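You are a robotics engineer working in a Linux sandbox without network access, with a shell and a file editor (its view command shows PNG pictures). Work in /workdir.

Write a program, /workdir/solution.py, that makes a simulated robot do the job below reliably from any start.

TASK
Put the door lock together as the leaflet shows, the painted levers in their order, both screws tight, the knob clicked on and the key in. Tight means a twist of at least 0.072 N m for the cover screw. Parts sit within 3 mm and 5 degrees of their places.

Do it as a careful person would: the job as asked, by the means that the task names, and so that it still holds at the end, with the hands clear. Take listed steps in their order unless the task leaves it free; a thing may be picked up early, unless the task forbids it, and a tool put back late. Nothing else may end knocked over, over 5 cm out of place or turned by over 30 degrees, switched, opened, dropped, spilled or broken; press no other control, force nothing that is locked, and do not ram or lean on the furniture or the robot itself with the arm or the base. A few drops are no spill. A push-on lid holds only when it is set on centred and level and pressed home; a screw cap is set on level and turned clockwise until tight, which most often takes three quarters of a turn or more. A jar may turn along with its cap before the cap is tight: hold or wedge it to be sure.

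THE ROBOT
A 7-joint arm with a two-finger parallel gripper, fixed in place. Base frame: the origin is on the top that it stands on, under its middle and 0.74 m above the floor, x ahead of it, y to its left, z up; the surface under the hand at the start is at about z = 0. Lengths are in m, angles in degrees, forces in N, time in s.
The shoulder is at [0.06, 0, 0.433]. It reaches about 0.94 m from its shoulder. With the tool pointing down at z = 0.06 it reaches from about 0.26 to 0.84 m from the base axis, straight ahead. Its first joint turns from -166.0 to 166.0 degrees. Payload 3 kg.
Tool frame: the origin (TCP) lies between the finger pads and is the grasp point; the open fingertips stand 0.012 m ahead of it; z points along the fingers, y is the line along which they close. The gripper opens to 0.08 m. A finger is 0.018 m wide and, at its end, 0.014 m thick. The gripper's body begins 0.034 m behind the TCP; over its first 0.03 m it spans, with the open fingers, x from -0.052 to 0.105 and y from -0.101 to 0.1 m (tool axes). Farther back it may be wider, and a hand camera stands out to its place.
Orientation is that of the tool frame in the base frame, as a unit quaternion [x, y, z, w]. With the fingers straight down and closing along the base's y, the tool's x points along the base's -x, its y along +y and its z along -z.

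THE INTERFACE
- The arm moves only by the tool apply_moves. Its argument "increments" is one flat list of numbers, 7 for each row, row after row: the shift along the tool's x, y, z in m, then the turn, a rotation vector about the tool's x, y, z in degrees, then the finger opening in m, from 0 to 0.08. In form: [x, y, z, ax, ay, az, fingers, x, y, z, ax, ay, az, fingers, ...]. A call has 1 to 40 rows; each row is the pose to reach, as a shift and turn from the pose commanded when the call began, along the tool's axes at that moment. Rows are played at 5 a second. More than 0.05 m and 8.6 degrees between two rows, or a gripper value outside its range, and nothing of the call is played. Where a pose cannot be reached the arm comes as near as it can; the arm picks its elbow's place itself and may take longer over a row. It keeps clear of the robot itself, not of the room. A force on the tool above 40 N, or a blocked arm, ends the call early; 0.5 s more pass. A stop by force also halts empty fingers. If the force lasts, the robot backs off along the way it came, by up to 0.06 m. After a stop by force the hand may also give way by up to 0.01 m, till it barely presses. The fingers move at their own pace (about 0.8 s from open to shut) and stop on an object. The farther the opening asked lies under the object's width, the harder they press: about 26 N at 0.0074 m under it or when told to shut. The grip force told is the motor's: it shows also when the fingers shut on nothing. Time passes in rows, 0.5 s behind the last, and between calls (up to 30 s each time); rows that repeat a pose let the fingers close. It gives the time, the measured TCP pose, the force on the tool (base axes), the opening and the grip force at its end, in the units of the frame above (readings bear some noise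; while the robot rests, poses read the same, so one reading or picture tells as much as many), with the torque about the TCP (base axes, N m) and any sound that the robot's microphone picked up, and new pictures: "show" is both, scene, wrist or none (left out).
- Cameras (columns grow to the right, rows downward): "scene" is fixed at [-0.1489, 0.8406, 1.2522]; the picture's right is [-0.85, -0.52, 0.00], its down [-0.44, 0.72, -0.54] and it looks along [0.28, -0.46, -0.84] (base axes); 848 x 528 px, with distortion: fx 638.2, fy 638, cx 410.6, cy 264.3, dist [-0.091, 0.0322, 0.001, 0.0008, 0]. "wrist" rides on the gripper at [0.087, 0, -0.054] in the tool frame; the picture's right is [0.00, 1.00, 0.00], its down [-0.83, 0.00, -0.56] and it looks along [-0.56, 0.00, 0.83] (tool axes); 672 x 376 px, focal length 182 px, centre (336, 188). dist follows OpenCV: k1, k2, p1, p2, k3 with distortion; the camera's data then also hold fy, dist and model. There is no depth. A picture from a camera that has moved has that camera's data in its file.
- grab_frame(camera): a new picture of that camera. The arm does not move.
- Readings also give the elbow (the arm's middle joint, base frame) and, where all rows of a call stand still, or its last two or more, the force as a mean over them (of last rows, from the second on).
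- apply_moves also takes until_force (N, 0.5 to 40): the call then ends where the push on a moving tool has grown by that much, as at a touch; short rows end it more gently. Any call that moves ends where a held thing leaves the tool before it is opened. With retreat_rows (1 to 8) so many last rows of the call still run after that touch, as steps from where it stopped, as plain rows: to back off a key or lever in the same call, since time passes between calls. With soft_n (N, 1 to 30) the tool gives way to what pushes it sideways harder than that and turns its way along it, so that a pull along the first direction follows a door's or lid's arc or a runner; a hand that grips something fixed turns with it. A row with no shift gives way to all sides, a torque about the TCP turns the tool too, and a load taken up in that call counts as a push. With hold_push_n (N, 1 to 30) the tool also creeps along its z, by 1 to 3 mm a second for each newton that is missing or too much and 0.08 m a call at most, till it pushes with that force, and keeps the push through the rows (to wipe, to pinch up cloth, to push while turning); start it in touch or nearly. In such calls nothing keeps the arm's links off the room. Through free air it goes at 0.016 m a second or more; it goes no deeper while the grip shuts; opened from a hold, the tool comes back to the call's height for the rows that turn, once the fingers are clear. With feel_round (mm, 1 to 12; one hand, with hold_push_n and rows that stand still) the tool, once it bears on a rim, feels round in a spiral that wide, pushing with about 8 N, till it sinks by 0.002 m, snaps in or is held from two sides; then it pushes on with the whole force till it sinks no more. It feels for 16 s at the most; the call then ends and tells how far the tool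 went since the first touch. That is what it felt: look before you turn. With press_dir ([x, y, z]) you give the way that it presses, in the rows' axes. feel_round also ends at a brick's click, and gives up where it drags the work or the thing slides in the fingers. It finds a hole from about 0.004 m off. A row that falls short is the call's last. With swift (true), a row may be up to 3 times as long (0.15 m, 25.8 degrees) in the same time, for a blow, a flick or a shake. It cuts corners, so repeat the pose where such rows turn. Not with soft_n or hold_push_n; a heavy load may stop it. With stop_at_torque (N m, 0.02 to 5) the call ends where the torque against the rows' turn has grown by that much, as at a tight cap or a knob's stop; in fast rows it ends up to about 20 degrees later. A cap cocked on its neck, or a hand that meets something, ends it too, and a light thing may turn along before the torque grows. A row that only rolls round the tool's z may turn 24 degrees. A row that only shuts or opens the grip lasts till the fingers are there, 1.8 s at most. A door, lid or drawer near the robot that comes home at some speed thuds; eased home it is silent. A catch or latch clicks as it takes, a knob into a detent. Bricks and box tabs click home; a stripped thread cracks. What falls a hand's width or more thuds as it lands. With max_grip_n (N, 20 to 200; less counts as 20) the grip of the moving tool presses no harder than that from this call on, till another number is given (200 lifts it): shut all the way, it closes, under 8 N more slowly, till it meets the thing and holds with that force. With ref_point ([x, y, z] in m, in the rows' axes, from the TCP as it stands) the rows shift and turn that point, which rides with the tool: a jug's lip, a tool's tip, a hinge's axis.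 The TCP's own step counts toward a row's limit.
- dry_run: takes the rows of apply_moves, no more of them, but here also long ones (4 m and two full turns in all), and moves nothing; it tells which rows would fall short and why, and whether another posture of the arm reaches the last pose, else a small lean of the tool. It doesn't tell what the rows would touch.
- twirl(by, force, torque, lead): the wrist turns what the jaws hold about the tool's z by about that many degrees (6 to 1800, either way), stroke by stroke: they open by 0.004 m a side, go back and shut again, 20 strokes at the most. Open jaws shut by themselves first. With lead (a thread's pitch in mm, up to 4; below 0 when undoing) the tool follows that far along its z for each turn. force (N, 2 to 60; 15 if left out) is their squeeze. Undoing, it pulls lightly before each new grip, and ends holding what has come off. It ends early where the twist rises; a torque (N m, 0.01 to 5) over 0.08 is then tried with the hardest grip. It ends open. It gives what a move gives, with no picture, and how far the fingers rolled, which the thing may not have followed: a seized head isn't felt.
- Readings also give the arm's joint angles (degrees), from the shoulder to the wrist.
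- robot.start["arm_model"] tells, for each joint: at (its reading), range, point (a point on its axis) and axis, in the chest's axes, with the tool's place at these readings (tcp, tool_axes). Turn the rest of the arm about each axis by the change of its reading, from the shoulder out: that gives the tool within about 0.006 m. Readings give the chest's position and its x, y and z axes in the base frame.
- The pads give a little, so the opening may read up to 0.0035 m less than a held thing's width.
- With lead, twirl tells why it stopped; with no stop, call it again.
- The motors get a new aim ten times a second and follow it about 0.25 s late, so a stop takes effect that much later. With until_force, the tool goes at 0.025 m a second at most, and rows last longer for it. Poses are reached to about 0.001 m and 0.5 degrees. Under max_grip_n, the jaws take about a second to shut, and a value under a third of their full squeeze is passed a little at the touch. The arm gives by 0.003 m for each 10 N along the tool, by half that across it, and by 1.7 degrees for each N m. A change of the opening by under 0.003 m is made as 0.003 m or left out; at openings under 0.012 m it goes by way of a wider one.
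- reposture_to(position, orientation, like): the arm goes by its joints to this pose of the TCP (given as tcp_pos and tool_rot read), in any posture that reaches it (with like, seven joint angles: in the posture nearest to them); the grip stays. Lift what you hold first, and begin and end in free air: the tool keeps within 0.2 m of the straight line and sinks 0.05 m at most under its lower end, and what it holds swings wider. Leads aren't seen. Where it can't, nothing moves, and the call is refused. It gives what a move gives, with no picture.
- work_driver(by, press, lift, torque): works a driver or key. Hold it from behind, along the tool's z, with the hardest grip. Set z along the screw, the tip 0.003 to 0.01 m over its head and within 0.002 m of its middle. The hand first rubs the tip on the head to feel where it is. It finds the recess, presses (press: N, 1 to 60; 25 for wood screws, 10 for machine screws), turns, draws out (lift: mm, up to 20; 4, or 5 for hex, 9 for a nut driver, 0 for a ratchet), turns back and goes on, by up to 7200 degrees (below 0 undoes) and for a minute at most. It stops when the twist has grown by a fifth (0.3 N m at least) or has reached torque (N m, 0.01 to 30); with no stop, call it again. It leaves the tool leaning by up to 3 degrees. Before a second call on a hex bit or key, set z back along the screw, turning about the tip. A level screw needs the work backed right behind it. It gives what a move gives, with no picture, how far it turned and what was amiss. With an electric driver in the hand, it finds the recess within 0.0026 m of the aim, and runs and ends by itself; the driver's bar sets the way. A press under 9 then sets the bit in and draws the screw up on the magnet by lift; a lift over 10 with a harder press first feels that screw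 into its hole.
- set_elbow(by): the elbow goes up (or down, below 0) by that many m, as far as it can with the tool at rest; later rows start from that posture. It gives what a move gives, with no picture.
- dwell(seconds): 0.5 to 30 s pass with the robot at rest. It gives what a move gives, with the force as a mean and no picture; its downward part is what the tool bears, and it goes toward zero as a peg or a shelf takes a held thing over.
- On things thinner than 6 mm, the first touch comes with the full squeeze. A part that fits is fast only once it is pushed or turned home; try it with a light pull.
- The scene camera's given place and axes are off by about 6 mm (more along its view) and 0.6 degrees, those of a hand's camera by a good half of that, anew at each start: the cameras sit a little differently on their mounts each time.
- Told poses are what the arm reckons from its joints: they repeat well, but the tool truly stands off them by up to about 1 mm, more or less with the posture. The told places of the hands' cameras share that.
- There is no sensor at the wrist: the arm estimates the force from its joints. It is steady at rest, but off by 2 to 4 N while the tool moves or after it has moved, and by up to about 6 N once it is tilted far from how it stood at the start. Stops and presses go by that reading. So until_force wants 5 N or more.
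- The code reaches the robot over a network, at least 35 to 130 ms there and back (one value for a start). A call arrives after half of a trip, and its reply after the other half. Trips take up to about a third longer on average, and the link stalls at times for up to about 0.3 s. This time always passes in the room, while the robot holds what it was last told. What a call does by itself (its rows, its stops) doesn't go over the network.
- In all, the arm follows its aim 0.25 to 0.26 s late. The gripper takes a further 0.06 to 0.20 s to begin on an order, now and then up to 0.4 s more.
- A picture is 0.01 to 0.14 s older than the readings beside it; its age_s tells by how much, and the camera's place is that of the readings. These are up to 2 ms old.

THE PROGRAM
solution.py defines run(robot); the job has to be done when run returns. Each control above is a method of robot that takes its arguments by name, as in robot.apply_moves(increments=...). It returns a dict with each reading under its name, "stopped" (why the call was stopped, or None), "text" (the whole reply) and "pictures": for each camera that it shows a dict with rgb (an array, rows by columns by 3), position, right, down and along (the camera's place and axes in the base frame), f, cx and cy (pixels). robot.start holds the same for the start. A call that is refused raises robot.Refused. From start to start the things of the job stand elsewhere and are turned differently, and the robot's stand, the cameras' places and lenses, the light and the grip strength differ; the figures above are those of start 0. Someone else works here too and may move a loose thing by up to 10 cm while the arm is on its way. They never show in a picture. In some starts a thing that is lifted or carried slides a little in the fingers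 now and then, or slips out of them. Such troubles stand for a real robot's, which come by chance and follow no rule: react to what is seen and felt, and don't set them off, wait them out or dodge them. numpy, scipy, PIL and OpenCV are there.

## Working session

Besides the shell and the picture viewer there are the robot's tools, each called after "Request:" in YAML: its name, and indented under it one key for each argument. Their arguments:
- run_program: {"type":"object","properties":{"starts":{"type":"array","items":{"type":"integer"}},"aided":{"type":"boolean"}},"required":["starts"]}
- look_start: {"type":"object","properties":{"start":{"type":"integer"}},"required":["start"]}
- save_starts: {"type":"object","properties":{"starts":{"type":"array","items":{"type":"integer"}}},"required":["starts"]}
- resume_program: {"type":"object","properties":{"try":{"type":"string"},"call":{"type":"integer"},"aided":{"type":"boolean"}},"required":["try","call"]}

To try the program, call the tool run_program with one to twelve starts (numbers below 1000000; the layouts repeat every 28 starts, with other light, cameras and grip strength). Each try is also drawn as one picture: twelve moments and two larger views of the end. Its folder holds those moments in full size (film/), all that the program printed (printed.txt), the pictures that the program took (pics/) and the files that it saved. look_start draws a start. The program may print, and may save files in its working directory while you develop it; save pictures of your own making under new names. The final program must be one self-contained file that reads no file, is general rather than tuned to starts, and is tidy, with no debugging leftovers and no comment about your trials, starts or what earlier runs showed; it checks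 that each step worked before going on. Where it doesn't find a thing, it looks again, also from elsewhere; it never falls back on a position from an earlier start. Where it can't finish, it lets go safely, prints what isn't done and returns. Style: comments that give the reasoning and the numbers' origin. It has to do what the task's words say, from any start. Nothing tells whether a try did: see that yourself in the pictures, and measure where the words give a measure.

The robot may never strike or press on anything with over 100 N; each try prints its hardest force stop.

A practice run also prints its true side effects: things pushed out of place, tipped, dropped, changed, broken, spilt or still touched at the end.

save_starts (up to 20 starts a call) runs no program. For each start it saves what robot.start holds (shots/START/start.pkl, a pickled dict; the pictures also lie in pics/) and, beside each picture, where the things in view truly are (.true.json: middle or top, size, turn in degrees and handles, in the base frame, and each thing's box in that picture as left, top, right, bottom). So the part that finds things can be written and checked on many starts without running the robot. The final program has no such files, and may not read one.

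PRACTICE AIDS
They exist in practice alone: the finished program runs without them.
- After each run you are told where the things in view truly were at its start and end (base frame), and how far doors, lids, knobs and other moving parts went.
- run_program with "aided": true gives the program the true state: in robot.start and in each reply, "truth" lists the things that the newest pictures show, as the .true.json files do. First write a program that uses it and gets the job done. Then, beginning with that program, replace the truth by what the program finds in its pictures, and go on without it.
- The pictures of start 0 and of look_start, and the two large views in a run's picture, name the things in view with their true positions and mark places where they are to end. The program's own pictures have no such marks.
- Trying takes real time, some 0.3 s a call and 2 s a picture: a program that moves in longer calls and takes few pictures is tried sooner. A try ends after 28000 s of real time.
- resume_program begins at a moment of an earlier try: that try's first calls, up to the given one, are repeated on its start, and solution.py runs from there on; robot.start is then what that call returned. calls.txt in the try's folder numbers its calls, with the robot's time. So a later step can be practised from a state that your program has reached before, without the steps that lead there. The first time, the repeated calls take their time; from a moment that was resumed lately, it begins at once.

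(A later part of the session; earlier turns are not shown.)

```bash
cd /workdir; cat src/f_arm.py src/g_search.py
```

```text
# ----------------------------------------------------------------------------
# Moving the arm
# ----------------------------------------------------------------------------

class Setback(Exception):
    """A step did not work out; the text says how."""


class NoWay(Setback):
    """The arm cannot get somewhere; nothing was touched."""


class NotFound(Setback):
    """A thing is nowhere to be seen."""


class Arm:
    def __init__(self, robot):
        self.robot, self.rng, self.mount = robot, np.random.default_rng(0), TOLD_MOUNT
        self.note(robot.start)
        self.aim, self.opening = self.T, min(self.width, 0.08)
        self.load, self.refused = np.zeros((0, 4)), []

    def note(self, reply):
        self.reply, self.stopped = reply, reply.get('stopped')
        self.q, self.force = np.array(reply['joint angles']), np.array(reply['ft_force'])
        self.T = pose(reply['tcp_pos'], Rotation.from_quat(reply['tool_rot']).as_matrix())
        self.width = reply['gripper_width']

    def heard(self):
        return ' '.join(line for line in self.reply['text'].splitlines() if 'heard' in line)

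    def outline(self):
        """The hand and what it carries, as spheres."""
        return np.concatenate([hand_spheres(max(self.width, self.opening)), self.load])

    def play(self, poses, opening=None, **options):
        """One row for each pose. Rows count from the pose last commanded, so that is kept track of."""
        self.opening = self.opening if opening is None else float(np.clip(opening, 0, 0.08))
        steps = inv(self.aim) @ np.array(poses)
        rows = np.c_[steps[:, :3, 3], turn_of(steps), np.full(len(steps), self.opening)]
        self.note(self.robot.apply_moves(increments=rows.ravel().tolist(), **options))
        yielded = self.stopped or 'hold_push_n' in options or 'soft_n' in options
        self.aim = self.T if yielded else poses[-1]

    def line(self, goal, step=0.03, still=0, **options):
        way = inv(self.aim) @ goal
        count = int(max(length(way[:3, 3]) / step, length(turn_of(way)) / 7)) + 1
        poses = list(between(self.aim, goal, np.arange(1, count + 1) / count)) + [goal] * still
        for start in range(0, len(poses), 40):
            self.play(poses[start:start + 40], **options)
            if self.stopped:
                break

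    def move(self, goal, step=0.03, **options):
        """A straight move on which nothing should be met."""
        self.line(goal, step, **options)
        if self.stopped or length((self.T - goal)[:3, 3]) > 6 * MM:
            self.aim = self.T
            raise Setback(f'the hand did not arrive ({self.stopped})')

    def feel(self, goal, force=6, step=1.5 * MM):
        """A slow move that ends at a touch; tells whether there was one."""
        self.line(goal, step, until_force=force)
        return bool(self.stopped)

    def press(self, poses, force, **options):
        """Rows during which the tool keeps pushing straight down."""
        self.play(poses, hold_push_n=force, press_dir=(-self.aim[2, :3]).tolist(), **options)

    def set_fingers(self, opening, **options):
        self.play([self.aim] * 3, opening, **options)

    def can_follow(self, poses):
        """Whether the controller, which keeps its own distance from the robot's body, would go that way."""
        steps = inv(self.aim) @ np.array(poses)
        rows = np.c_[steps[:, :3, 3], turn_of(steps), np.full(len(steps), self.opening)]
        return 'row' not in str(self.robot.dry_run(increments=rows.ravel().tolist()).get('would fall short'))

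    def strain(self, q):
        """What speaks against postures: a leaning elbow, a joint near its end, a folded arm, an earlier refusal."""
        refused = sum(np.abs(q - other)[..., :6].max(-1) < 20 for other in self.refused)
        folded = np.maximum(q[..., 3] - 155, 0) * (1 + np.maximum(np.abs(q[..., 4]) - 40, 0) / 10)
        return np.abs(q[..., 2]) + 10 * np.maximum(25 - slack(q), 0) + 3 * folded + 300 * refused

    def posture_for(self, path, blocks):
        """The best posture at the end of a path from which the arm can follow it back, and its strain; or None."""
        q = postures(path[0])
        q = q[slack(q) > 2]
        if not len(q):
            return None
        q = q[np.argsort(self.strain(q) + 0.3 * np.abs(q - self.q).sum(1))[:24]]
        q = np.concatenate([[q], *([follow(q, path[1:])] if len(path) > 1 else [])])
        room = clearance(q, PALM_SPHERES[:0], blocks).min(0)
        strain = self.strain(q).max(0) + 5 * np.maximum(30 - room / MM, 0)
        good = (room > 6 * MM) & (slack(q).min(0) > 2) & (clearance(q, PALM_SPHERES, []).min(0) > 2 * MM)
        best = np.where(good, strain + 0.3 * np.abs(q[-1] - self.q).sum(1), np.inf).argmin()
        return (q[-1, best], strain[best]) if good[best] else None

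    def travel(self, goal, blocks):
        """Go to a posture by the joints, 25 mm clear of everything."""
        route = plan_route(self.q, goal, self.outline(), blocks, 25 * MM, self.rng)
        if route is None:
            self.refused.append(goal)
            raise NoWay('there is no free way for the arm')
        for a, b in zip(route, route[1:]):
            count = int(np.abs((b - a) * [1, 1, 1, 1, 1, 1, 0.3]).max() / 60) + 1
            for q in np.linspace(a, b, count + 1)[1:]:
                if not self.reposture(q):
                    self.refused.append(goal)
                    raise NoWay('the arm refused a move')

    def reposture(self, q, halvings=2):
        """One leg of a route. If the controller refuses it, it is halved; a short rest is done as a straight move."""
        T = tool_pose(q)
        try:
            self.note(self.robot.reposture_to(position=T[:3, 3].tolist(), like=q.tolist(),
                                              orientation=Rotation.from_matrix(T[:3, :3]).as_quat().tolist()))
        except self.robot.Refused:
            if np.abs(q - self.q)[:6].max() > 16:
                return halvings and self.reposture((self.q + q) / 2, halvings - 1) and self.reposture(q, halvings - 1)
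            if not self.can_follow([T]):
                return False
            self.line(T)
        self.aim = self.T if self.stopped else T
        if self.stopped:
            raise Setback(f'the arm was stopped on its way ({self.stopped})')
        return True

    def look(self):
        self.play([self.aim], show='wrist')
        picture = self.reply['pictures']['wrist']
        # Counting the next rows from the measured pose takes out what the arm lags behind its aim.
        self.aim = self.T = camera_pose(picture) @ inv(TOLD_MOUNT)
        return View(self.T, self.mount, picture, self.width)
# ----------------------------------------------------------------------------
# Searching pictures for a thing whose pose is not known
# ----------------------------------------------------------------------------

COLOURS = ('grey', 'brass', 'red', 'blue', 'yellow', 'green', 'orange', 'wood', 'striped')

# Drawings, lettering and coils look like small parts, so all edges within these outlines are left out.
PATTERNED = {'leaflet': grid(np.linspace(-216, 216, 20), np.linspace(-6, 311, 15), [0]) * MM,
           'cover': grid([-56, -21], [-53, -42], [2.5]) * MM, 'spring': 1.08 * THINGS['spring'].corners}


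def hues(rgb):
    """log(red / green) and log(green / blue): the same in light and shade."""
    logs = np.log(cv2.GaussianBlur(rgb.astype(np.float32), (0, 0), 0.7) + 10)
    return logs[..., :2] - logs[..., 1:]


def stripes(rgb):
    """How strongly light and dark alternate all over a patch of 5 x 5 pixels, as on a spring's coils."""
    light, patch = np.log(rgb.sum(-1, dtype=np.float32) + 60), np.ones((5, 5))
    ripple = cv2.morphologyEx(light, cv2.MORPH_CLOSE, patch) - cv2.morphologyEx(light, cv2.MORPH_OPEN, patch)
    return cv2.morphologyEx(ripple, cv2.MORPH_OPEN, patch)


def bench_hue(views):
    """The hue of the wooden bench. Colours are told against it, which takes out the camera's cast."""
    found = np.concatenate([hues(view.rgb)[view.clear][::20] for view in views])
    return np.median(found[np.abs(found.sum(1) - 0.6) < 0.3], 0)


class Evidence:
    """A picture's colour classes, and its sharp edges as far as no known thing accounts for them."""

    def __init__(self, view, wood):
        self.view = view
        a, b = np.moveaxis(hues(view.rgb) - wood, -1, 0)
        glare = (view.smooth[..., 0] > 240) & (view.smooth[..., 1] > 228)
        grey = (a + b < -0.22) & (a > -0.6) & (b > -0.62)
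        classes = (grey, (b > 0.21) & (np.abs(a) < 0.35) | glare, (a > 0.33) & (b < 0.08), (a < -0.42) & (b < -0.58),
                   (b > 0.35) & (a < 0.1) & (a > -0.35), (a < -0.55) & (b > -0.3), (a > 0.1) & (b > 0.13), ~grey,
                   stripes(view.rgb) > 0.12)
        self.colours = sum(found.ravel().astype(np.uint16) << bit for bit, found in enumerate(classes))

        # An edge's direction is kept as a complex number of twice its angle,
        # so that clutter, which runs every way, adds up to nothing.
        image = cv2.GaussianBlur(view.rgb.astype(np.float32), (0, 0), 0.6)
        slopes = cv2.Sobel(image, -1, 1, 0, scale=1 / 8) + 1j * cv2.Sobel(image, -1, 0, 1, scale=1 / 8)
        doubled = (slopes * slopes).sum(-1) + 1e-6
        strength, across = np.sqrt(np.abs(doubled)), np.sqrt(doubled / np.abs(doubled))
        pixels, step = np.stack(np.indices(strength.shape)[::-1], -1), np.stack([across.real, across.imag], -1)
        ridge = (strength >= sample(strength, pixels + step)) & (strength > sample(strength, pixels - step))
        plain = ridge * view.clear * np.clip((strength / (length(image) + 60) - 0.018) / 0.03, 0, 1)
        self.pixels = np.flatnonzero(plain)
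        self.edges = (plain * across * across).ravel()[self.pixels].astype(np.complex64)
        self.owners, self.unrest = {}, None

    def forget(self, name):
        if self.owners.pop(name, np.False_).any():
            self.unrest = None

    def explain(self, name, T, others):
        """Put the edges along a thing's own down to that thing."""
        thing, drawn = THINGS[name], np.zeros(self.view.clear.shape, np.uint8)
        if self.view.shows(self.view.project(carry(T, thing.points[::7]))).any():
            shown = self.view.edge_points(thing, T, others)
            ends = thing.points[shown, None] + thing.steps[shown, None] * np.array([[-0.5], [0.5]])
            cv2.polylines(drawn, self.view.project(carry(T, ends)).round().astype(np.int32), False, 1, 3)
        if name in PATTERNED:
            rim = carry(T, PATTERNED[name])
            rim = rim[carry(inv(self.view.T), rim)[:, 2] > 0.02]
            if len(rim):
                cv2.fillConvexPoly(drawn, cv2.convexHull(self.view.project(rim).astype(np.int32)), 1)
        if drawn.any():
            self.owners[name], self.unrest = drawn.ravel()[self.pixels] > 0, None

    def busy(self, least):
        """The pixels next to open edges of that strength."""
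        if self.unrest is None:
            self.unrest = (100 * np.abs(self.open_edges(2))).astype(np.uint8)
        return self.unrest >= 100 * least

    def open_edges(self, blur):
        free = ~np.any([np.zeros(len(self.pixels), bool), *self.owners.values()], 0)
        image = np.zeros(self.view.clear.shape + (2,), np.float32)
        image.view(np.complex64).ravel()[self.pixels[free]] = self.edges[free] * (2.5 * blur)
        return cv2.GaussianBlur(image, (0, 0), blur).view(np.complex64).ravel()

    def index(self, x, y, z):
        """Pixel numbers for camera coordinates, and whether the picture shows them."""
        (rows, columns), scale = self.view.clear.shape, self.view.f / np.maximum(z, 1e-3)
        u = np.clip(x * scale + columns / 2, 0, columns - 1).astype(np.int32)
        pixels = np.clip(y * scale + rows / 2, 0, rows - 1).astype(np.int32) * columns + u
        return pixels, self.view.clear.ravel()[pixels]

    def has(self, colour, pixels):
        return (self.colours[pixels] >> COLOURS.index(colour)) & 1


class Search:
    """Poses are drawn at random through pixels of the thing's colour; the best are then varied and sifted."""

    def __init__(self, bench, name):
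        self.thing, self.evidence, self.rng = THINGS[name], bench.evidence, bench.rng
        self.others, self.blocks = bench.others(name), bench.blocks(name) + STAND
        # Key and spindle stand in holes of the pin block, which its outline leaves out.
        self.solids = bench.blocks(name, 'pin block') + STAND

    def view_weights(self, points):
        """How much each picture counts for a point: the five nearest that show it."""
        weights = np.zeros((len(self.evidence), len(points)), np.float32)
        for weight, picture in zip(weights, self.evidence):
            view = picture.view
            shown = np.flatnonzero(view.shows(view.project(points)))
            weight[shown] = ~shadowed(view.eye, points[shown], self.blocks) / length(points[shown] - view.eye)
        weights[weights < np.sort(weights, 0)[-5:][0]] = 0
        return weights / (weights.sum(0) + 1)

    def sight_lines(self, area):
        """Rays through pixels of the right colour next to open edges."""
        lines = []
        height = min((self.thing.rests[0] @ self.thing.tops[2].mean(0))[2], 0.02 if self.thing.loose else 1)
        for picture in self.evidence:
            view = picture.view
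            pixels = np.flatnonzero(picture.busy(0.12))
            pixels = self.rng.permutation(pixels[picture.has(self.thing.colour, pixels) > 0])[:len(pixels) // 3 + 300]
            v, u = np.divmod(pixels, view.clear.shape[1])
            rays = np.c_[(np.c_[u, v] - view.centre) / view.f, np.ones(len(u))] @ view.T[:3, :3].T
            rays = rays[unit(rays)[:, 2] < -0.25]
            rays /= -rays[:, 2:]
            ends = view.eye + rays * (view.eye[2] - height)
            inside = gap(ends[:, None], 0, [area]) < 0
            rays, ends = rays[inside], ends[inside]
            lines.append(np.c_[np.tile(view.eye, (len(rays), 1)), rays, ends])
        # Busy spots are thinned out, so that they do not crowd out a small part.
        lines = np.concatenate(lines)
        _, cell, crowd = np.unique(np.floor(lines[:, 6:8] / 0.01) @ [1, 1000], return_inverse=True, return_counts=True)
        return lines[self.rng.random(len(lines)) < 25 / crowd[cell], :6]

    def guesses(self, lines, count):
        """Poses that put a point of the thing on a sight line: flat on the bench, or raised and free to tilt."""
        thing, rng = self.thing, self.rng
        lines, rest = lines[rng.integers(len(lines), size=count)], rng.integers(len(thing.rests), size=count)
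        free = thing.loose & (rng.random(count) < 0.6)
        R = rot(2, rng.uniform(0, 360, count)) @ thing.rests[rest]
        anchors = np.einsum('nij,nj->ni', R, thing.swatches(thing.rests, 48)[rest, rng.integers(48, size=count)])
        height = anchors[:, 2] - thing.foot(pose(R=thing.rests))[rest] + free * rng.triangular(0, 12, 62, count) * MM
        points = lines[:, :3] + lines[:, 3:] * (lines[:, 2] - height)[:, None]
        return pose(points - anchors, R), points, free

    def scores(self, poses, weights, samples, swatches, blur):
        """Agreement in edges (up to about 1) plus agreement in colour (up to 0.5)."""
        thing, total = self.thing, np.zeros(len(poses))
        points, steps, left, right, sharp = (a[:samples].T.astype(np.float32) for a in thing.samples)
        tops = thing.swatches(poses, swatches).transpose(0, 2, 1).astype(np.float32)
        for weight, picture in zip(weights, self.evidence):
            seen = np.flatnonzero(weight)
            edges = picture.open_edges(blur) if len(seen) else None
            for some in (seen[start:start + 1000] for start in range(0, len(seen), 1000)):
                local = (inv(picture.view.T) @ poses[some]).astype(np.float32)
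                R, shift = local[:, :3, :3].transpose(1, 0, 2), local[:, :3, 3:].transpose(1, 0, 2)
                eyes = -(R * shift).sum(0)
                a, b = eyes @ left > (points * left).sum(0), eyes @ right > (points * right).sum(0)
                (x, y, z), (dx, dy, dz) = R @ points + shift, R @ steps
                pixels, shown = picture.index(x, y, z)
                due = (a != b) | a & (sharp > 0)
                du, dv, edge = dx * z - x * dz, dy * z - y * dz, edges[pixels]
                agree = (edge.real * (dv * dv - du * du) - 2 * edge.imag * du * dv) / (du * du + dv * dv + 1e-9)
                shown &= due
                score = (np.clip(agree, -0.3, 1) * shown).sum(1) / (0.6 * shown.sum(1) + 0.4 * due.sum(1) + 2)
                pixels, shown = picture.index(*((local[:, :3, :3] @ tops[some]).transpose(1, 0, 2) + shift))
                score += 0.5 * (picture.has(thing.colour, pixels) * shown).sum(1) / (0.6 * shown.sum(1) + 0.4 * swatches)
                total[some] += weight[some] * score
        return total

    def oddness(self, poses):
        """A deduction for poses that sink into something, float, or are not the right way up."""
        thing = self.thing
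        if not thing.loose:
            return np.zeros(len(poses))
        sunk = gap(carry(poses, thing.inner[:12])[..., None, :], 0, self.solids, 0.0) < -1.5 * MM
        floating = gap(carry(poses, thing.samples[0][:120]), 0, self.blocks, 15 * MM)
        floating = np.minimum(floating, thing.foot(poses))
        return (0.5 * sunk.mean(1) + 0.02 * np.maximum(floating / MM - 2.5, 0)
                + 0.05 * np.minimum(tilt_of(poses) / 60, 1) * (thing.spins != 0))

    def varied(self, poses, free, size):
        """The poses, each moved by about so many mm; now and then turned half round, as parts look alike that way."""
        thing, count = self.thing, len(poses)
        half = (thing.high - thing.low) / 2 / MM
        motion = self.rng.normal(size=(count, 6)) * size * self.rng.uniform(0.2, 1, (count, 1))
        motion[:, 3:] = np.degrees(motion[:, 3:] / np.sqrt(half @ half - half * half + 25))
        motion *= self.rng.random((count, 6)) < 0.7
        spin = np.degrees(motion[:, 2] * MM / thing.radius) * ~free + 180 * (self.rng.random(count) < 0.06)
        motion[~free, 2:] = 0
        flipped = thing.loose & (self.rng.random(count) < 0.1)
        motion[flipped, 3:] = 180 * np.eye(3)[self.rng.integers(3, size=flipped.sum())]
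        poses = pose(spot(poses, thing.middle) + motion[:, :3] * MM,
                     rot(2, spin) @ poses[:, :3, :3] @ turn(motion[:, 3:])) @ pose(-thing.middle)
        foot = thing.foot(poses)
        poses[:, 2, 3] -= np.where(free, np.minimum(foot, 0), foot)
        return poses

    def distinct(self, poses, scores, count):
        """The best poses, leaving out those that nearly repeat a better one."""
        order = np.argsort(-scores)[:count * 8]
        marks = carry(poses[order], self.thing.samples[0][:6])
        kept, open_ = [], np.ones(len(order), bool)
        while open_.any() and len(kept) < count:
            kept.append(open_.argmax())
            open_ &= length(marks - marks[kept[-1]]).mean(1) > 2 * MM + 0.08 * self.thing.radius
        return order[kept]

    def votes(self, points, weights):
        """For each point, how well the pictures agree on the thing's colour and an open edge there."""
        votes = np.full(len(points), 1e-3)
        for weight, picture in zip(weights, self.evidence):
            if weight.any():
                pixels = picture.index(*carry(inv(picture.view.T), points).T)[0]
                votes += weight * picture.has(self.thing.colour, pixels) * picture.busy(0.08)[pixels]
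        return votes ** 3

    def sites(self, area, count):
        """Small areas round the spots where most is left unexplained."""
        lines, found = self.sight_lines(area), []
        if len(lines):
            points = self.guesses(lines, 20000)[1]
            votes = self.votes(points, self.view_weights(points))
            points = self.rng.choice(points, 1000, p=votes / votes.sum())
            apart = length(points[:, None] - points)
            crowd = (apart < 15 * MM).sum(1)
            while crowd.any() and len(found) < count:
                found.append(around(points[crowd.argmax()], 50))
                crowd = crowd * (apart[crowd.argmax()] > 50 * MM)
        return found

    def run(self, area):
        """Likely poses within an area, the best first."""
        lines, count = self.sight_lines(area), 30000 if area.half[0] > 0.15 else 10000
        if not len(lines):
            return []
        poses, points, free = self.guesses(lines, count)
        weights = self.view_weights(points)
        votes = self.votes(points, weights)
        kept = self.rng.choice(count, count // 2, p=votes / votes.sum())
        poses = pose(points[kept], rot(2, self.rng.uniform(0, 360, len(kept)))) @ pose(-points[kept]) @ poses[kept]
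        weights, free = weights[:, kept], free[kept]
        size = 2 + 0.15 * self.thing.radius / MM
        blur = float(np.clip(size / 5, 1.2, 3.5))
        scores = self.scores(poses, weights, 48, 16, blur)
        kept = np.argsort(-scores)[:1200]
        poses, weights, free = poses[kept], weights[:, kept], free[kept]
        scores = scores[kept] - 0.4 * self.oddness(poses)
        for step, keep in enumerate((250, 180, 120, 80, 55, 40, 28, 20, 14, 10, 8, 8)):
            kept, brood = self.distinct(poses, scores, keep), 8 + 2 * step
            poses, weights, free = poses[kept], weights[:, kept], free[kept]
            if step in (3, 7):
                weights = self.view_weights(carry(poses, self.thing.swatches(poses, 6)).reshape(-1, 3))
                weights = weights.reshape(len(weights), -1, 6).sum(-1)
                weights[weights < np.sort(weights, 0)[-5:][0]] = 0
                weights /= np.maximum(weights.sum(0), 3)
            family = np.repeat(np.arange(len(poses)), brood)
            young = self.varied(poses[family], free[family], max(size * 0.76 ** step, 0.8))
            young[::brood] = poses
            scores = self.scores(young, weights[:, family], 70 + 20 * step, 24 + 2 * step, max(blur * 0.88 ** step, 1))
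            best = scores.reshape(-1, brood).argmax(1) + np.arange(len(poses)) * brood
            poses, scores = young[best], scores[best] - self.oddness(young[best]) * min(0.4 + 0.15 * step, 1)
        return [poses[i] for i in self.distinct(poses, scores, 4)]

    def judge(self, T):
        """Fit a pose finely; gives its merit (about 1 if it is right, under 0.7 if not) and the pose."""
        thing = self.thing
        weights = self.view_weights(carry(T, thing.swatches(T, 8))).sum(1)
        weights[weights < np.sort(weights)[-5:][0]] = 0
        views = [picture.view for picture, weight in zip(self.evidence, weights) if weight]
        spread = [3, 3, 3, 6, 6, 6] if thing.loose else [5, 5, 0.5, 0.1, 0.1, 3]
        T, found = fit(thing, T, views, spread, others=self.others, reach=3)
        score = self.scores(T[None], weights[:, None] / max(weights.sum(), 1e-6), 300, 48, 1)[0]
        return (0.6 if len(views) > 1 else 0.3) * (score + found) - self.oddness(T[None])[0], T
```

```bash
cd /workdir; cat src/h_bench.py src/e_view.py
```

```text
# ----------------------------------------------------------------------------
# What is known of the bench, and looking it over
# ----------------------------------------------------------------------------

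FIXTURES = ['case', 'leaflet', 'drivers', 'rack', 'pin block']
PARTS = [name for name, thing in THINGS.items() if thing.loose]
SCREWS = ['first screw', 'second screw']

# Merits (see Search.judge): a thing in plain view, one that may be a look-alike, one that is half covered.
SURE, FAIR, POOR = 0.9, 0.76, 0.6


def spread_over(area, spacing=0.025):
    """Points all over an area, at the height of a lying part."""
    points = carry(area.T, grid(*(np.arange(-h, h + MM, spacing) for h in area.half[:2]), [0]))
    return points[gap(points[:, None], 0, [area]) < MM] * [1, 1, 0] + 18 * MM * Z


class Bench:
    def __init__(self, arm):
        self.arm, self.rng, self.poses = arm, arm.rng, {'stand': np.eye(4)}
        self.unknown_height, self.evidence, self.merits, self.guesses, self.fitted = 265, [], {}, {}, []

    def others(self, *left_out):
        return [(THINGS[name], T) for name, T in self.poses.items() if name not in left_out]

    def frame(self):
        """The bench's own axes, from the foot of the leaflet: x along the bench, y toward the wall."""
        return pose(self.poses['leaflet'][:3, 3], rot(2, yaw_of(self.poses['case'])))

    def blocks(self, *left_out):
        """The bench, the wall, the leaflet with its easel, and the other known things as obstacles."""
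        room = [slab(0)]
        if 'leaflet' in self.poses:
            room += [block(self.frame(), (-3000, 220, 0), (3000, 600, 2000)),
                     block(self.poses['leaflet'], (-213, 0, -100), (213, 310, 2)),
                     block(self.poses['leaflet'] @ pose(R=LEAFLET_LEAN.T), (-213, 0, 0), (213, 300, 20))]
        if 'drivers' in self.poses:
            # The electric driver's direction bar sticks out 20 mm at its side.
            room.append(block(self.poses['drivers'], (30, -42, 70), (56, 42, 120)))
        return room + [b for thing, T in self.others('stand', 'leaflet', *left_out) for b in thing.blocks(T)]

    def air_blocks(self):
        """Obstacles for the ways between tasks: these also pass over anything that has been overlooked or moved."""
        return self.blocks() + [slab(self.unknown_height)]

    def vantages(self, points, distance, blocks):
        """Free tool poses that look at some of the points, and how well each shows each point (0 to 1)."""
        rng, count = self.rng, 1500
        R = rot(2, rng.uniform(0, 360, count)) @ FINGERS_DOWN @ rot(1, rng.choice([0, 0, 0, 15, 30], count))
        rays = np.c_[rng.normal(0, 0.4, count), rng.uniform(-0.85, 0.2, count), np.ones(count)]
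        rays = carry(self.arm.mount, rays * distance * rng.triangular(0.7, 0.8, 1.7, (count, 1)))
        tools, hand = pose(rng.choice(points, count) - np.einsum('nij,nj->ni', R, rays), R), self.arm.outline()
        tools = tools[gap(carry(tools, hand[:, :3]), hand[:, 3], blocks + STAND) > 28 * MM]
        cameras = tools @ self.arm.mount
        x, y, z = np.moveaxis(carry(inv(cameras), points), -1, 0)
        rays = unit(cameras[:, None, :3, 3] - points).astype(np.float32)
        # The picture spans 1.85 by 1.03 focal lengths each way, and the fingers begin 0.29 below its middle.
        framed = (np.abs(x) < 1.6 * z) & (y > -0.93 * z) & (y < 0.27 * z) & (rays[..., 2] > 0.55)
        slanting = np.clip(2.7 - 2 * rays[..., 2], 0, 1)
        return tools, rays, framed * slanting * (distance / np.maximum(z, distance)) ** 3

    def look_over(self, points, distance, times, left_out=(), apart=30):
        """Pictures that show each point from about that distance and from so many sides, so many degrees apart."""
        arm, screens = self.arm, self.blocks(*left_out) + STAND
        blocks = self.air_blocks()
        tools, rays, worth = self.vantages(points, distance, blocks)
        wanted, checked, views, enough = np.full(len(points), float(times)), np.zeros(len(tools), bool), [], 0.3
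        for _ in range(min(2 * len(tools), 900)):
            way = inv(arm.T) @ tools
            gain = worth @ np.sqrt(wanted / times)
            best = (gain / (1 + length(way[:, :3, 3]) + length(turn_of(way)) / 300) * (gain > enough)).argmax()
            if gain[best] <= enough:
                break
            if not checked[best]:
                checked[best], framed = True, np.flatnonzero(worth[best])
                worth[best, framed] *= ~shadowed(spot(tools[best], arm.mount[:3, 3]), points[framed], screens)
                continue
            seen, posture = worth[best].copy(), arm.posture_for([tools[best]], blocks)
            worth[best] = 0
            if posture is None:
                continue
            try:
                arm.travel(posture[0], blocks)
            except NoWay:
                continue
            views.append(arm.look())
            enough, wanted = max(enough, 0.06 * gain[best]), np.maximum(wanted - (seen > 0.5 * seen.max()), 0)
            worth *= 1 - (seen > 0.5 * seen.max()) * np.clip(1 - length(rays - rays[best]) / np.radians(apart), 0, 1)
        return views

    def ring_of_views(self):
        """Pictures from high above, all round the robot; the fingers stand differently in each, for calibrating."""
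        arm, views = self.arm, []
        arm.line(at(z=max(0, 340 - arm.aim[2, 3] / MM)) @ arm.aim)
        for i, azimuth in enumerate(np.arange(-75, 76, 25) * (-1 if arm.aim[1, 3] > 0 else 1)):
            radius, pitch = ((470, 10), (380, 20))[i % 2]
            T = at(yaw=azimuth) @ at(radius, 0, 340) @ pose(R=FINGERS_DOWN @ rot(1, pitch))
            arm.travel(arm.posture_for([T], [])[0], [slab(self.unknown_height)])
            arm.play([arm.aim] * 5, (20 + 10 * i) * MM)
            views.append(arm.look())
        return views

    def weigh(self, views):
        """From now on, go by these pictures."""
        if not views:
            raise NoWay('the camera cannot be brought to see the place')
        self.evidence = [Evidence(view, self.wood) for view in views]
        for name, T in self.poses.items():
            self.note(name, T)

    def note(self, name, T):
        self.poses[name] = self.guesses[name] = T
        for picture in self.evidence:
            picture.explain(name, T, self.others(name))

    def forget(self, name):
        self.poses.pop(name, None)
        for picture in self.evidence:
            picture.forget(name)

    def seek(self, name, least, area=None, sites=0):
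        """Weigh the last guess at a thing's pose against what a search turns up; keep the best if it has that merit."""
        self.forget(name)
        search, thing = Search(self, name), THINGS[name]
        areas = [] if area is None else search.sites(area, sites) if sites else [area]
        guesses = [T for part in areas for T in search.run(part)[:2 if sites else 4]]
        results = [search.judge(T) for T in guesses + [self.guesses.get(name)] if T is not None]
        if not results:
            return False
        if guesses and name in PARTS:
            T = max(results, key=first)[1]
            results += [search.judge(T @ pose(thing.middle, rot(axis, 180)) @ pose(-thing.middle)) for axis in range(3)]
        self.merits[name], T = max(results, key=first)
        T = thing.levelled(thing.upright_twin(T))
        # The pictures tell the height of the smallest parts to 1.5 mm only; the bench under them tells it better.
        settled = thing.radius < 19 * MM and abs(thing.foot(T)) < 2.2 * MM and not self.over_cover(T)
        self.guesses[name] = raised(T, -thing.foot(T) / MM * settled)
        if self.merits[name] > least:
            self.note(name, self.guesses[name])
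        return name in self.poses

    def find_fixtures(self):
        """Other jobs stand farther along the bench, so all is sought round the case once that is found."""
        for least in (SURE, FAIR, FAIR, POOR):
            for name in FIXTURES:
                area = around(self.middle('case'), 550) if 'case' in self.poses else around(SHOULDER, 950)
                if name not in self.poses:
                    self.seek(name, least, area)
        return all(name in self.poses for name in FIXTURES)

    def find_parts(self, area):
        """Large parts and clear cases first: each takes its edges out of the search for the rest."""
        for names in ([name for name in PARTS if name not in SCREWS], SCREWS):
            for least, sites in ((SURE, 0), (FAIR, 5), (POOR, 3)):
                for name in names:
                    if name in ('key', 'spindle') and name not in self.poses:
                        self.seek(name, FAIR, around(self.middle('pin block'), 100))
                    if name not in self.poses:
                        self.seek(name, least, area, sites)

    def review(self, names):
        """Check known things against the pictures, where two of them show the thing well."""
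        for name in names:
            thing, T = THINGS[name], self.poses[name]
            if (Search(self, name).view_weights(carry(T, thing.swatches(T, 12))) > 0).mean(1).sum() > 1.5:
                self.seek(name, FAIR) or self.seek(name, 0.45, self.surroundings(name, 25))

    def survey(self, area):
        self.weigh(self.look_over(spread_over(area), 0.24, 3))
        self.review([name for name in FIXTURES[1:] + self.loose() if gap(self.middle(name)[None], 0, [area]) < 0])
        self.find_parts(area)

    def inspect(self, name):
        """Look closely at the place where a part is thought to be, and at its neighbours. Tells whether it is there."""
        thing, T = THINGS[name], self.guesses[name]
        near = [other for other in self.loose() if other != name
                and length(self.middle(other) - self.middle(name)) < thing.radius + THINGS[other].radius + 0.02]
        points = carry(T, thing.swatches(T, 8)) + 2 * MM * Z
        self.weigh(self.look_over(points, 0.15 + 0.4 * thing.radius, 3, PARTS + ['pin block'], 55))
        wider = self.surroundings(name, 50)
        self.seek(name, POOR, self.surroundings(name, 25))
        trace('inspect', name, len(self.evidence), self.merits[name], self.guesses[name])
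        self.review(near)
        for other in PARTS:
            if other not in self.poses:
                self.seek(other, FAIR, wider)
        return name in self.poses

    def locate(self, name):
        """Find a part as it lies now: where it was last seen, else round that place, else on the whole bench."""
        areas = [self.workplace(300), self.workplace(450)]
        if name in self.guesses:
            areas.insert(0, self.surroundings(name, 130))
            if self.inspect(name):
                return
        for area in areas:
            self.survey(area)
            if name in self.guesses and self.inspect(name):
                return
        raise NotFound(f'the {name} was not found')

    def over_cover(self, T):
        return 'cover' in self.poses and gap(T[None, :3, 3], 0, THINGS['cover'].blocks(self.poses['cover'])) < 4 * MM

    def loose(self):
        return [name for name in PARTS if name in self.poses and name not in self.fitted]

    def surroundings(self, name, margin):
        return around(self.middle(name), THINGS[name].radius / MM + margin)

    def middle(self, name):
        return spot(self.guesses[name], THINGS[name].middle)

    def workplace(self, margin):
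        """The stretch of the bench that the fixtures stand on, and so many mm more to either side."""
        along = [spot(inv(self.frame()), self.poses[name][:3, 3])[0] / MM for name in FIXTURES if name in self.poses]
        return block(self.frame(), (min(along) - margin, -560, -100), (max(along) + margin, 100, 400))
# ----------------------------------------------------------------------------
# Pictures, and fitting shapes to their edges
# ----------------------------------------------------------------------------

def camera_pose(picture):
    axes = np.array([picture['right'], picture['down'], picture['along']]).T
    return pose(picture['position'], Rotation.from_matrix(axes).as_matrix())


def sample(image, pixels):
    """Image values between the pixels, at (rows x columns x 2) places."""
    return cv2.remap(image, pixels.astype(np.float32), None, cv2.INTER_LINEAR,
                     borderMode=cv2.BORDER_REPLICATE).astype(np.float32)


def finger_poses(tool, opening):
    return [tool @ at(yaw=yaw) @ pose(Y * opening / 2) for yaw in (0, 180)]


# The hand camera in the tool frame, as the pictures' data tell it.
TOLD_MOUNT = camera_pose({'position': (0.08667, 0, -0.053), 'right': Y, 'down': (-0.827, 0, -0.5622),
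                          'along': (-0.5622, 0, 0.827)})
PAD = Shape([loft([level(rectangle(-8.8, 8.8, 1.1, 8.6), -5.8), level(rectangle(-8.8, 8.8, 1.1, 9.6), 9.2)])], 1)
FINGER_HULLS = [grid([-9, 9], [0, 14.5], [-6, 12]) * MM,
                np.r_[grid([-9, 9], [5, 14.5], [-6]), grid([-10.5, 10.5], [5, 27], [-26, -36])] * MM]


class View:
    def __init__(self, tool, mount, picture, opening):
        self.tool, self.rgb, self.opening = tool, picture['rgb'], opening
        self.f, self.centre = picture['f'], np.array([picture['cx'], picture['cy']]) - 0.5
        self.smooth = cv2.GaussianBlur(self.rgb, (0, 0), 0.5)
        self.remount(mount)

    def remount(self, mount):
        """Place the camera, and mask the fingers and the hand's body, which begins at row 324."""
        self.T, clear = self.tool @ mount, np.zeros(self.rgb.shape[:2], np.uint8)
        clear[1:324, 1:-1] = 1
        for finger in finger_poses(self.tool, self.opening):
            for hull in FINGER_HULLS:
                cv2.fillConvexPoly(clear, cv2.convexHull(self.project(carry(finger, hull)).round().astype(np.int32)), 0)
        self.clear = cv2.erode(clear, None, iterations=2) > 0

    @property
    def eye(self):
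        return self.T[:3, 3]

    def project(self, points):
        local = (points - self.eye) @ self.T[:3, :3]
        return local[..., :2] * (self.f / np.maximum(local[..., 2:], 1e-3)) + self.centre

    def shows(self, pixels):
        rows, columns = self.clear.shape
        u, v = np.moveaxis(np.clip(pixels + 0.5, 0, [columns - 1, rows - 1]).astype(int), -1, 0)
        return self.clear[v, u]

    def edge_points(self, shape, T, others=()):
        """Which of a shape's edge points this picture shows, past other things (shape, pose)."""
        shown = shape.visible(spot(inv(T), self.eye))
        shown = shown[self.shows(self.project(carry(T, shape.points[shown])))]
        for other, place in others:
            points = carry(T, shape.points[shown])
            behind = shadowed(self.eye, points, [block(place, other.low / MM, other.high / MM)])
            if behind.any():
                behind[behind] = other.hides(spot(inv(place), self.eye), carry(inv(place), points[behind]))
                shown = shown[~behind]
        return shown

    def nearest_edges(self, pixels, normals, reach):
        """For each pixel, the way along its normal to the likeliest edge, and how plain that is (0 to 1)."""
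        offsets = np.arange(-reach - 1.5, reach + 1.6, 0.5)
        line = pixels[:, None] + offsets[:, None] * normals[:, None]
        along = normals[:, None, ::-1] * [1, -1]
        colours = sum(sample(self.smooth, line + k * along) for k in (-1, 0, 1)) / 3
        slope = length(colours[:, 2:] - colours[:, :-2])
        contrast = slope / (length(colours[:, 1:-1]) + 60)
        peak = (slope[:, 1:-1] >= slope[:, :-2]) & (slope[:, 1:-1] > slope[:, 2:])
        plain = peak * np.clip((contrast[:, 1:-1] - 0.012) / 0.05, 0, None)
        best = (np.sqrt(plain) * np.exp(-(offsets[2:-2] / reach) ** 2)).argmax(1)
        n = np.arange(len(pixels))
        before, top, after = slope[n, best], slope[n, best + 1], slope[n, best + 2]
        fine = 0.25 * (after - before) / np.maximum(2 * top - before - after, 1e-3)
        return offsets[best + 2] + np.clip(fine, -0.25, 0.25), np.minimum(plain[n, best], 1)


class Match:
    """A shape's edge points paired with the edges of one picture."""

    def __init__(self, view, shape, T, shown, reach):
        self.points = carry(T, shape.points[shown])
        pixels = view.project(self.points)
        steps = view.project(self.points + shape.steps[shown] @ T[:3, :3].T) - pixels
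        normals = unit(steps)[:, ::-1] * [1, -1]
        self.errors, plain = view.nearest_edges(pixels, normals, reach)
        self.extent = np.minimum(length(steps), 3) / 2
        self.weights = self.extent * plain / (1 + (self.errors / (0.35 * reach)) ** 2) ** 2
        self.support = self.extent * plain * np.exp(-self.errors ** 2)
        self.slopes = np.stack([((view.project(self.points + 0.01 * MM * axis) - pixels) * normals).sum(1) * 100
                                for axis in np.eye(3)], 1)

    def jacobian(self, frame):
        """Pixels per mm and degree of a motion along and about the frame's axes."""
        arms = (self.points - frame[:3, 3]) / MM
        return np.c_[self.slopes @ frame[:3, :3], np.radians(np.cross(arms, self.slopes) @ frame[:3, :3])]


def fit(shape, T, views, spread, frame=None, others=(), reach=4.0):
    """Lay a shape's edges on those of the pictures; gives the pose and the share of edges found.

    The spread (mm and degrees, along and about the frame's axes) tells how far off the first pose may be.
    """
    frame = pose(spot(T, shape.middle)) if frame is None else frame
    start, motion, stiffness, found = inv(frame) @ T, np.zeros(6), 2 / np.square(spread), 0.0
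    for step, span in enumerate(np.geomspace(reach, 1.2, 9)):
        if step % 4 == 0:
            shown = [view.edge_points(shape, T, others) for view in views]
        matches = [Match(view, shape, T, points, span) for view, points in zip(views, shown) if len(points) > 3]
        H, g = np.diag(stiffness), -stiffness * motion
        for match in matches:
            J = match.jacobian(frame)
            H, g = H + J.T * match.weights @ J, g + J.T * match.weights @ match.errors
        motion += np.linalg.solve(H, g)
        T = frame @ nudge(motion) @ start
        found = sum(match.support.sum() for match in matches) / (sum(match.extent.sum() for match in matches) + 3)
    return T, found


def mount_from_pads(views):
    """The camera's mount, shifted so that the dark finger pads lie on their pictures (to about 1 mm)."""
    shifts, total = grid(*[np.arange(-10, 11)] * 3) * MM, 0
    for view in views:
        light = np.log(view.smooth.sum(-1, dtype=np.float32) + 30)
        for T in finger_poses(view.tool, view.opening):
            rim = PAD.points[PAD.visible(spot(inv(T), view.eye))][::3] - PAD.middle
            inner, outer = (sample(light, view.project(carry(T, PAD.middle + scale * rim)
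                                                       - (shifts @ view.tool[:3, :3].T)[:, None]))
                            for scale in (0.87, 1.13))
            total += np.clip(outer - inner, -0.4, 0.4).sum(1)
    return pose(shifts[total.argmax()]) @ TOLD_MOUNT


def calibrate(views, mount, case):
    """Fit the camera's mount and the case's pose together to pictures from many sides.

    The case fixes how the camera is turned, the finger pads where it sits. Each picture
    may also be shifted by a few tenths of a mm, as the arm's reckoning varies with its posture.
    """
    stiffness = 1 / np.r_[2, 2, 2, 0.5, 0.5, 0.5, 5, 5, 1, 0.1, 0.1, 2, np.full(3 * len(views), 0.35)] ** 2
    total, shape = np.zeros(len(stiffness)), THINGS['case']
    for reach in np.geomspace(5, 1.2, 12):
        H, g = np.diag(stiffness), -stiffness * total
        for view, own in zip(views, np.arange(12, len(total)).reshape(-1, 3)):
            view.remount(mount)
            T = pose(total[own] * MM) @ case
            match = Match(view, shape, T, view.edge_points(shape, T), reach)
            terms = [(match, np.c_[-match.jacobian(view.T), match.jacobian(T), match.slopes], np.r_[:12, own])]
            for T in finger_poses(view.tool, view.opening):
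                shown = PAD.visible(spot(inv(T), view.eye))
                match = Match(view, PAD, T, shown[PAD.points[shown, 1] > 1.5 * MM], min(reach, 3))
                terms.append((match, -match.jacobian(view.T), np.r_[:6]))
            for match, J, columns in terms:
                H[np.ix_(columns, columns)] += J.T * match.weights @ J
                g[columns] += J.T * match.weights @ match.errors
        step = np.linalg.solve(H, g)
        total, mount, case = total + step, mount @ nudge(step[:6]), case @ nudge(step[6:12])
    return mount, case
```

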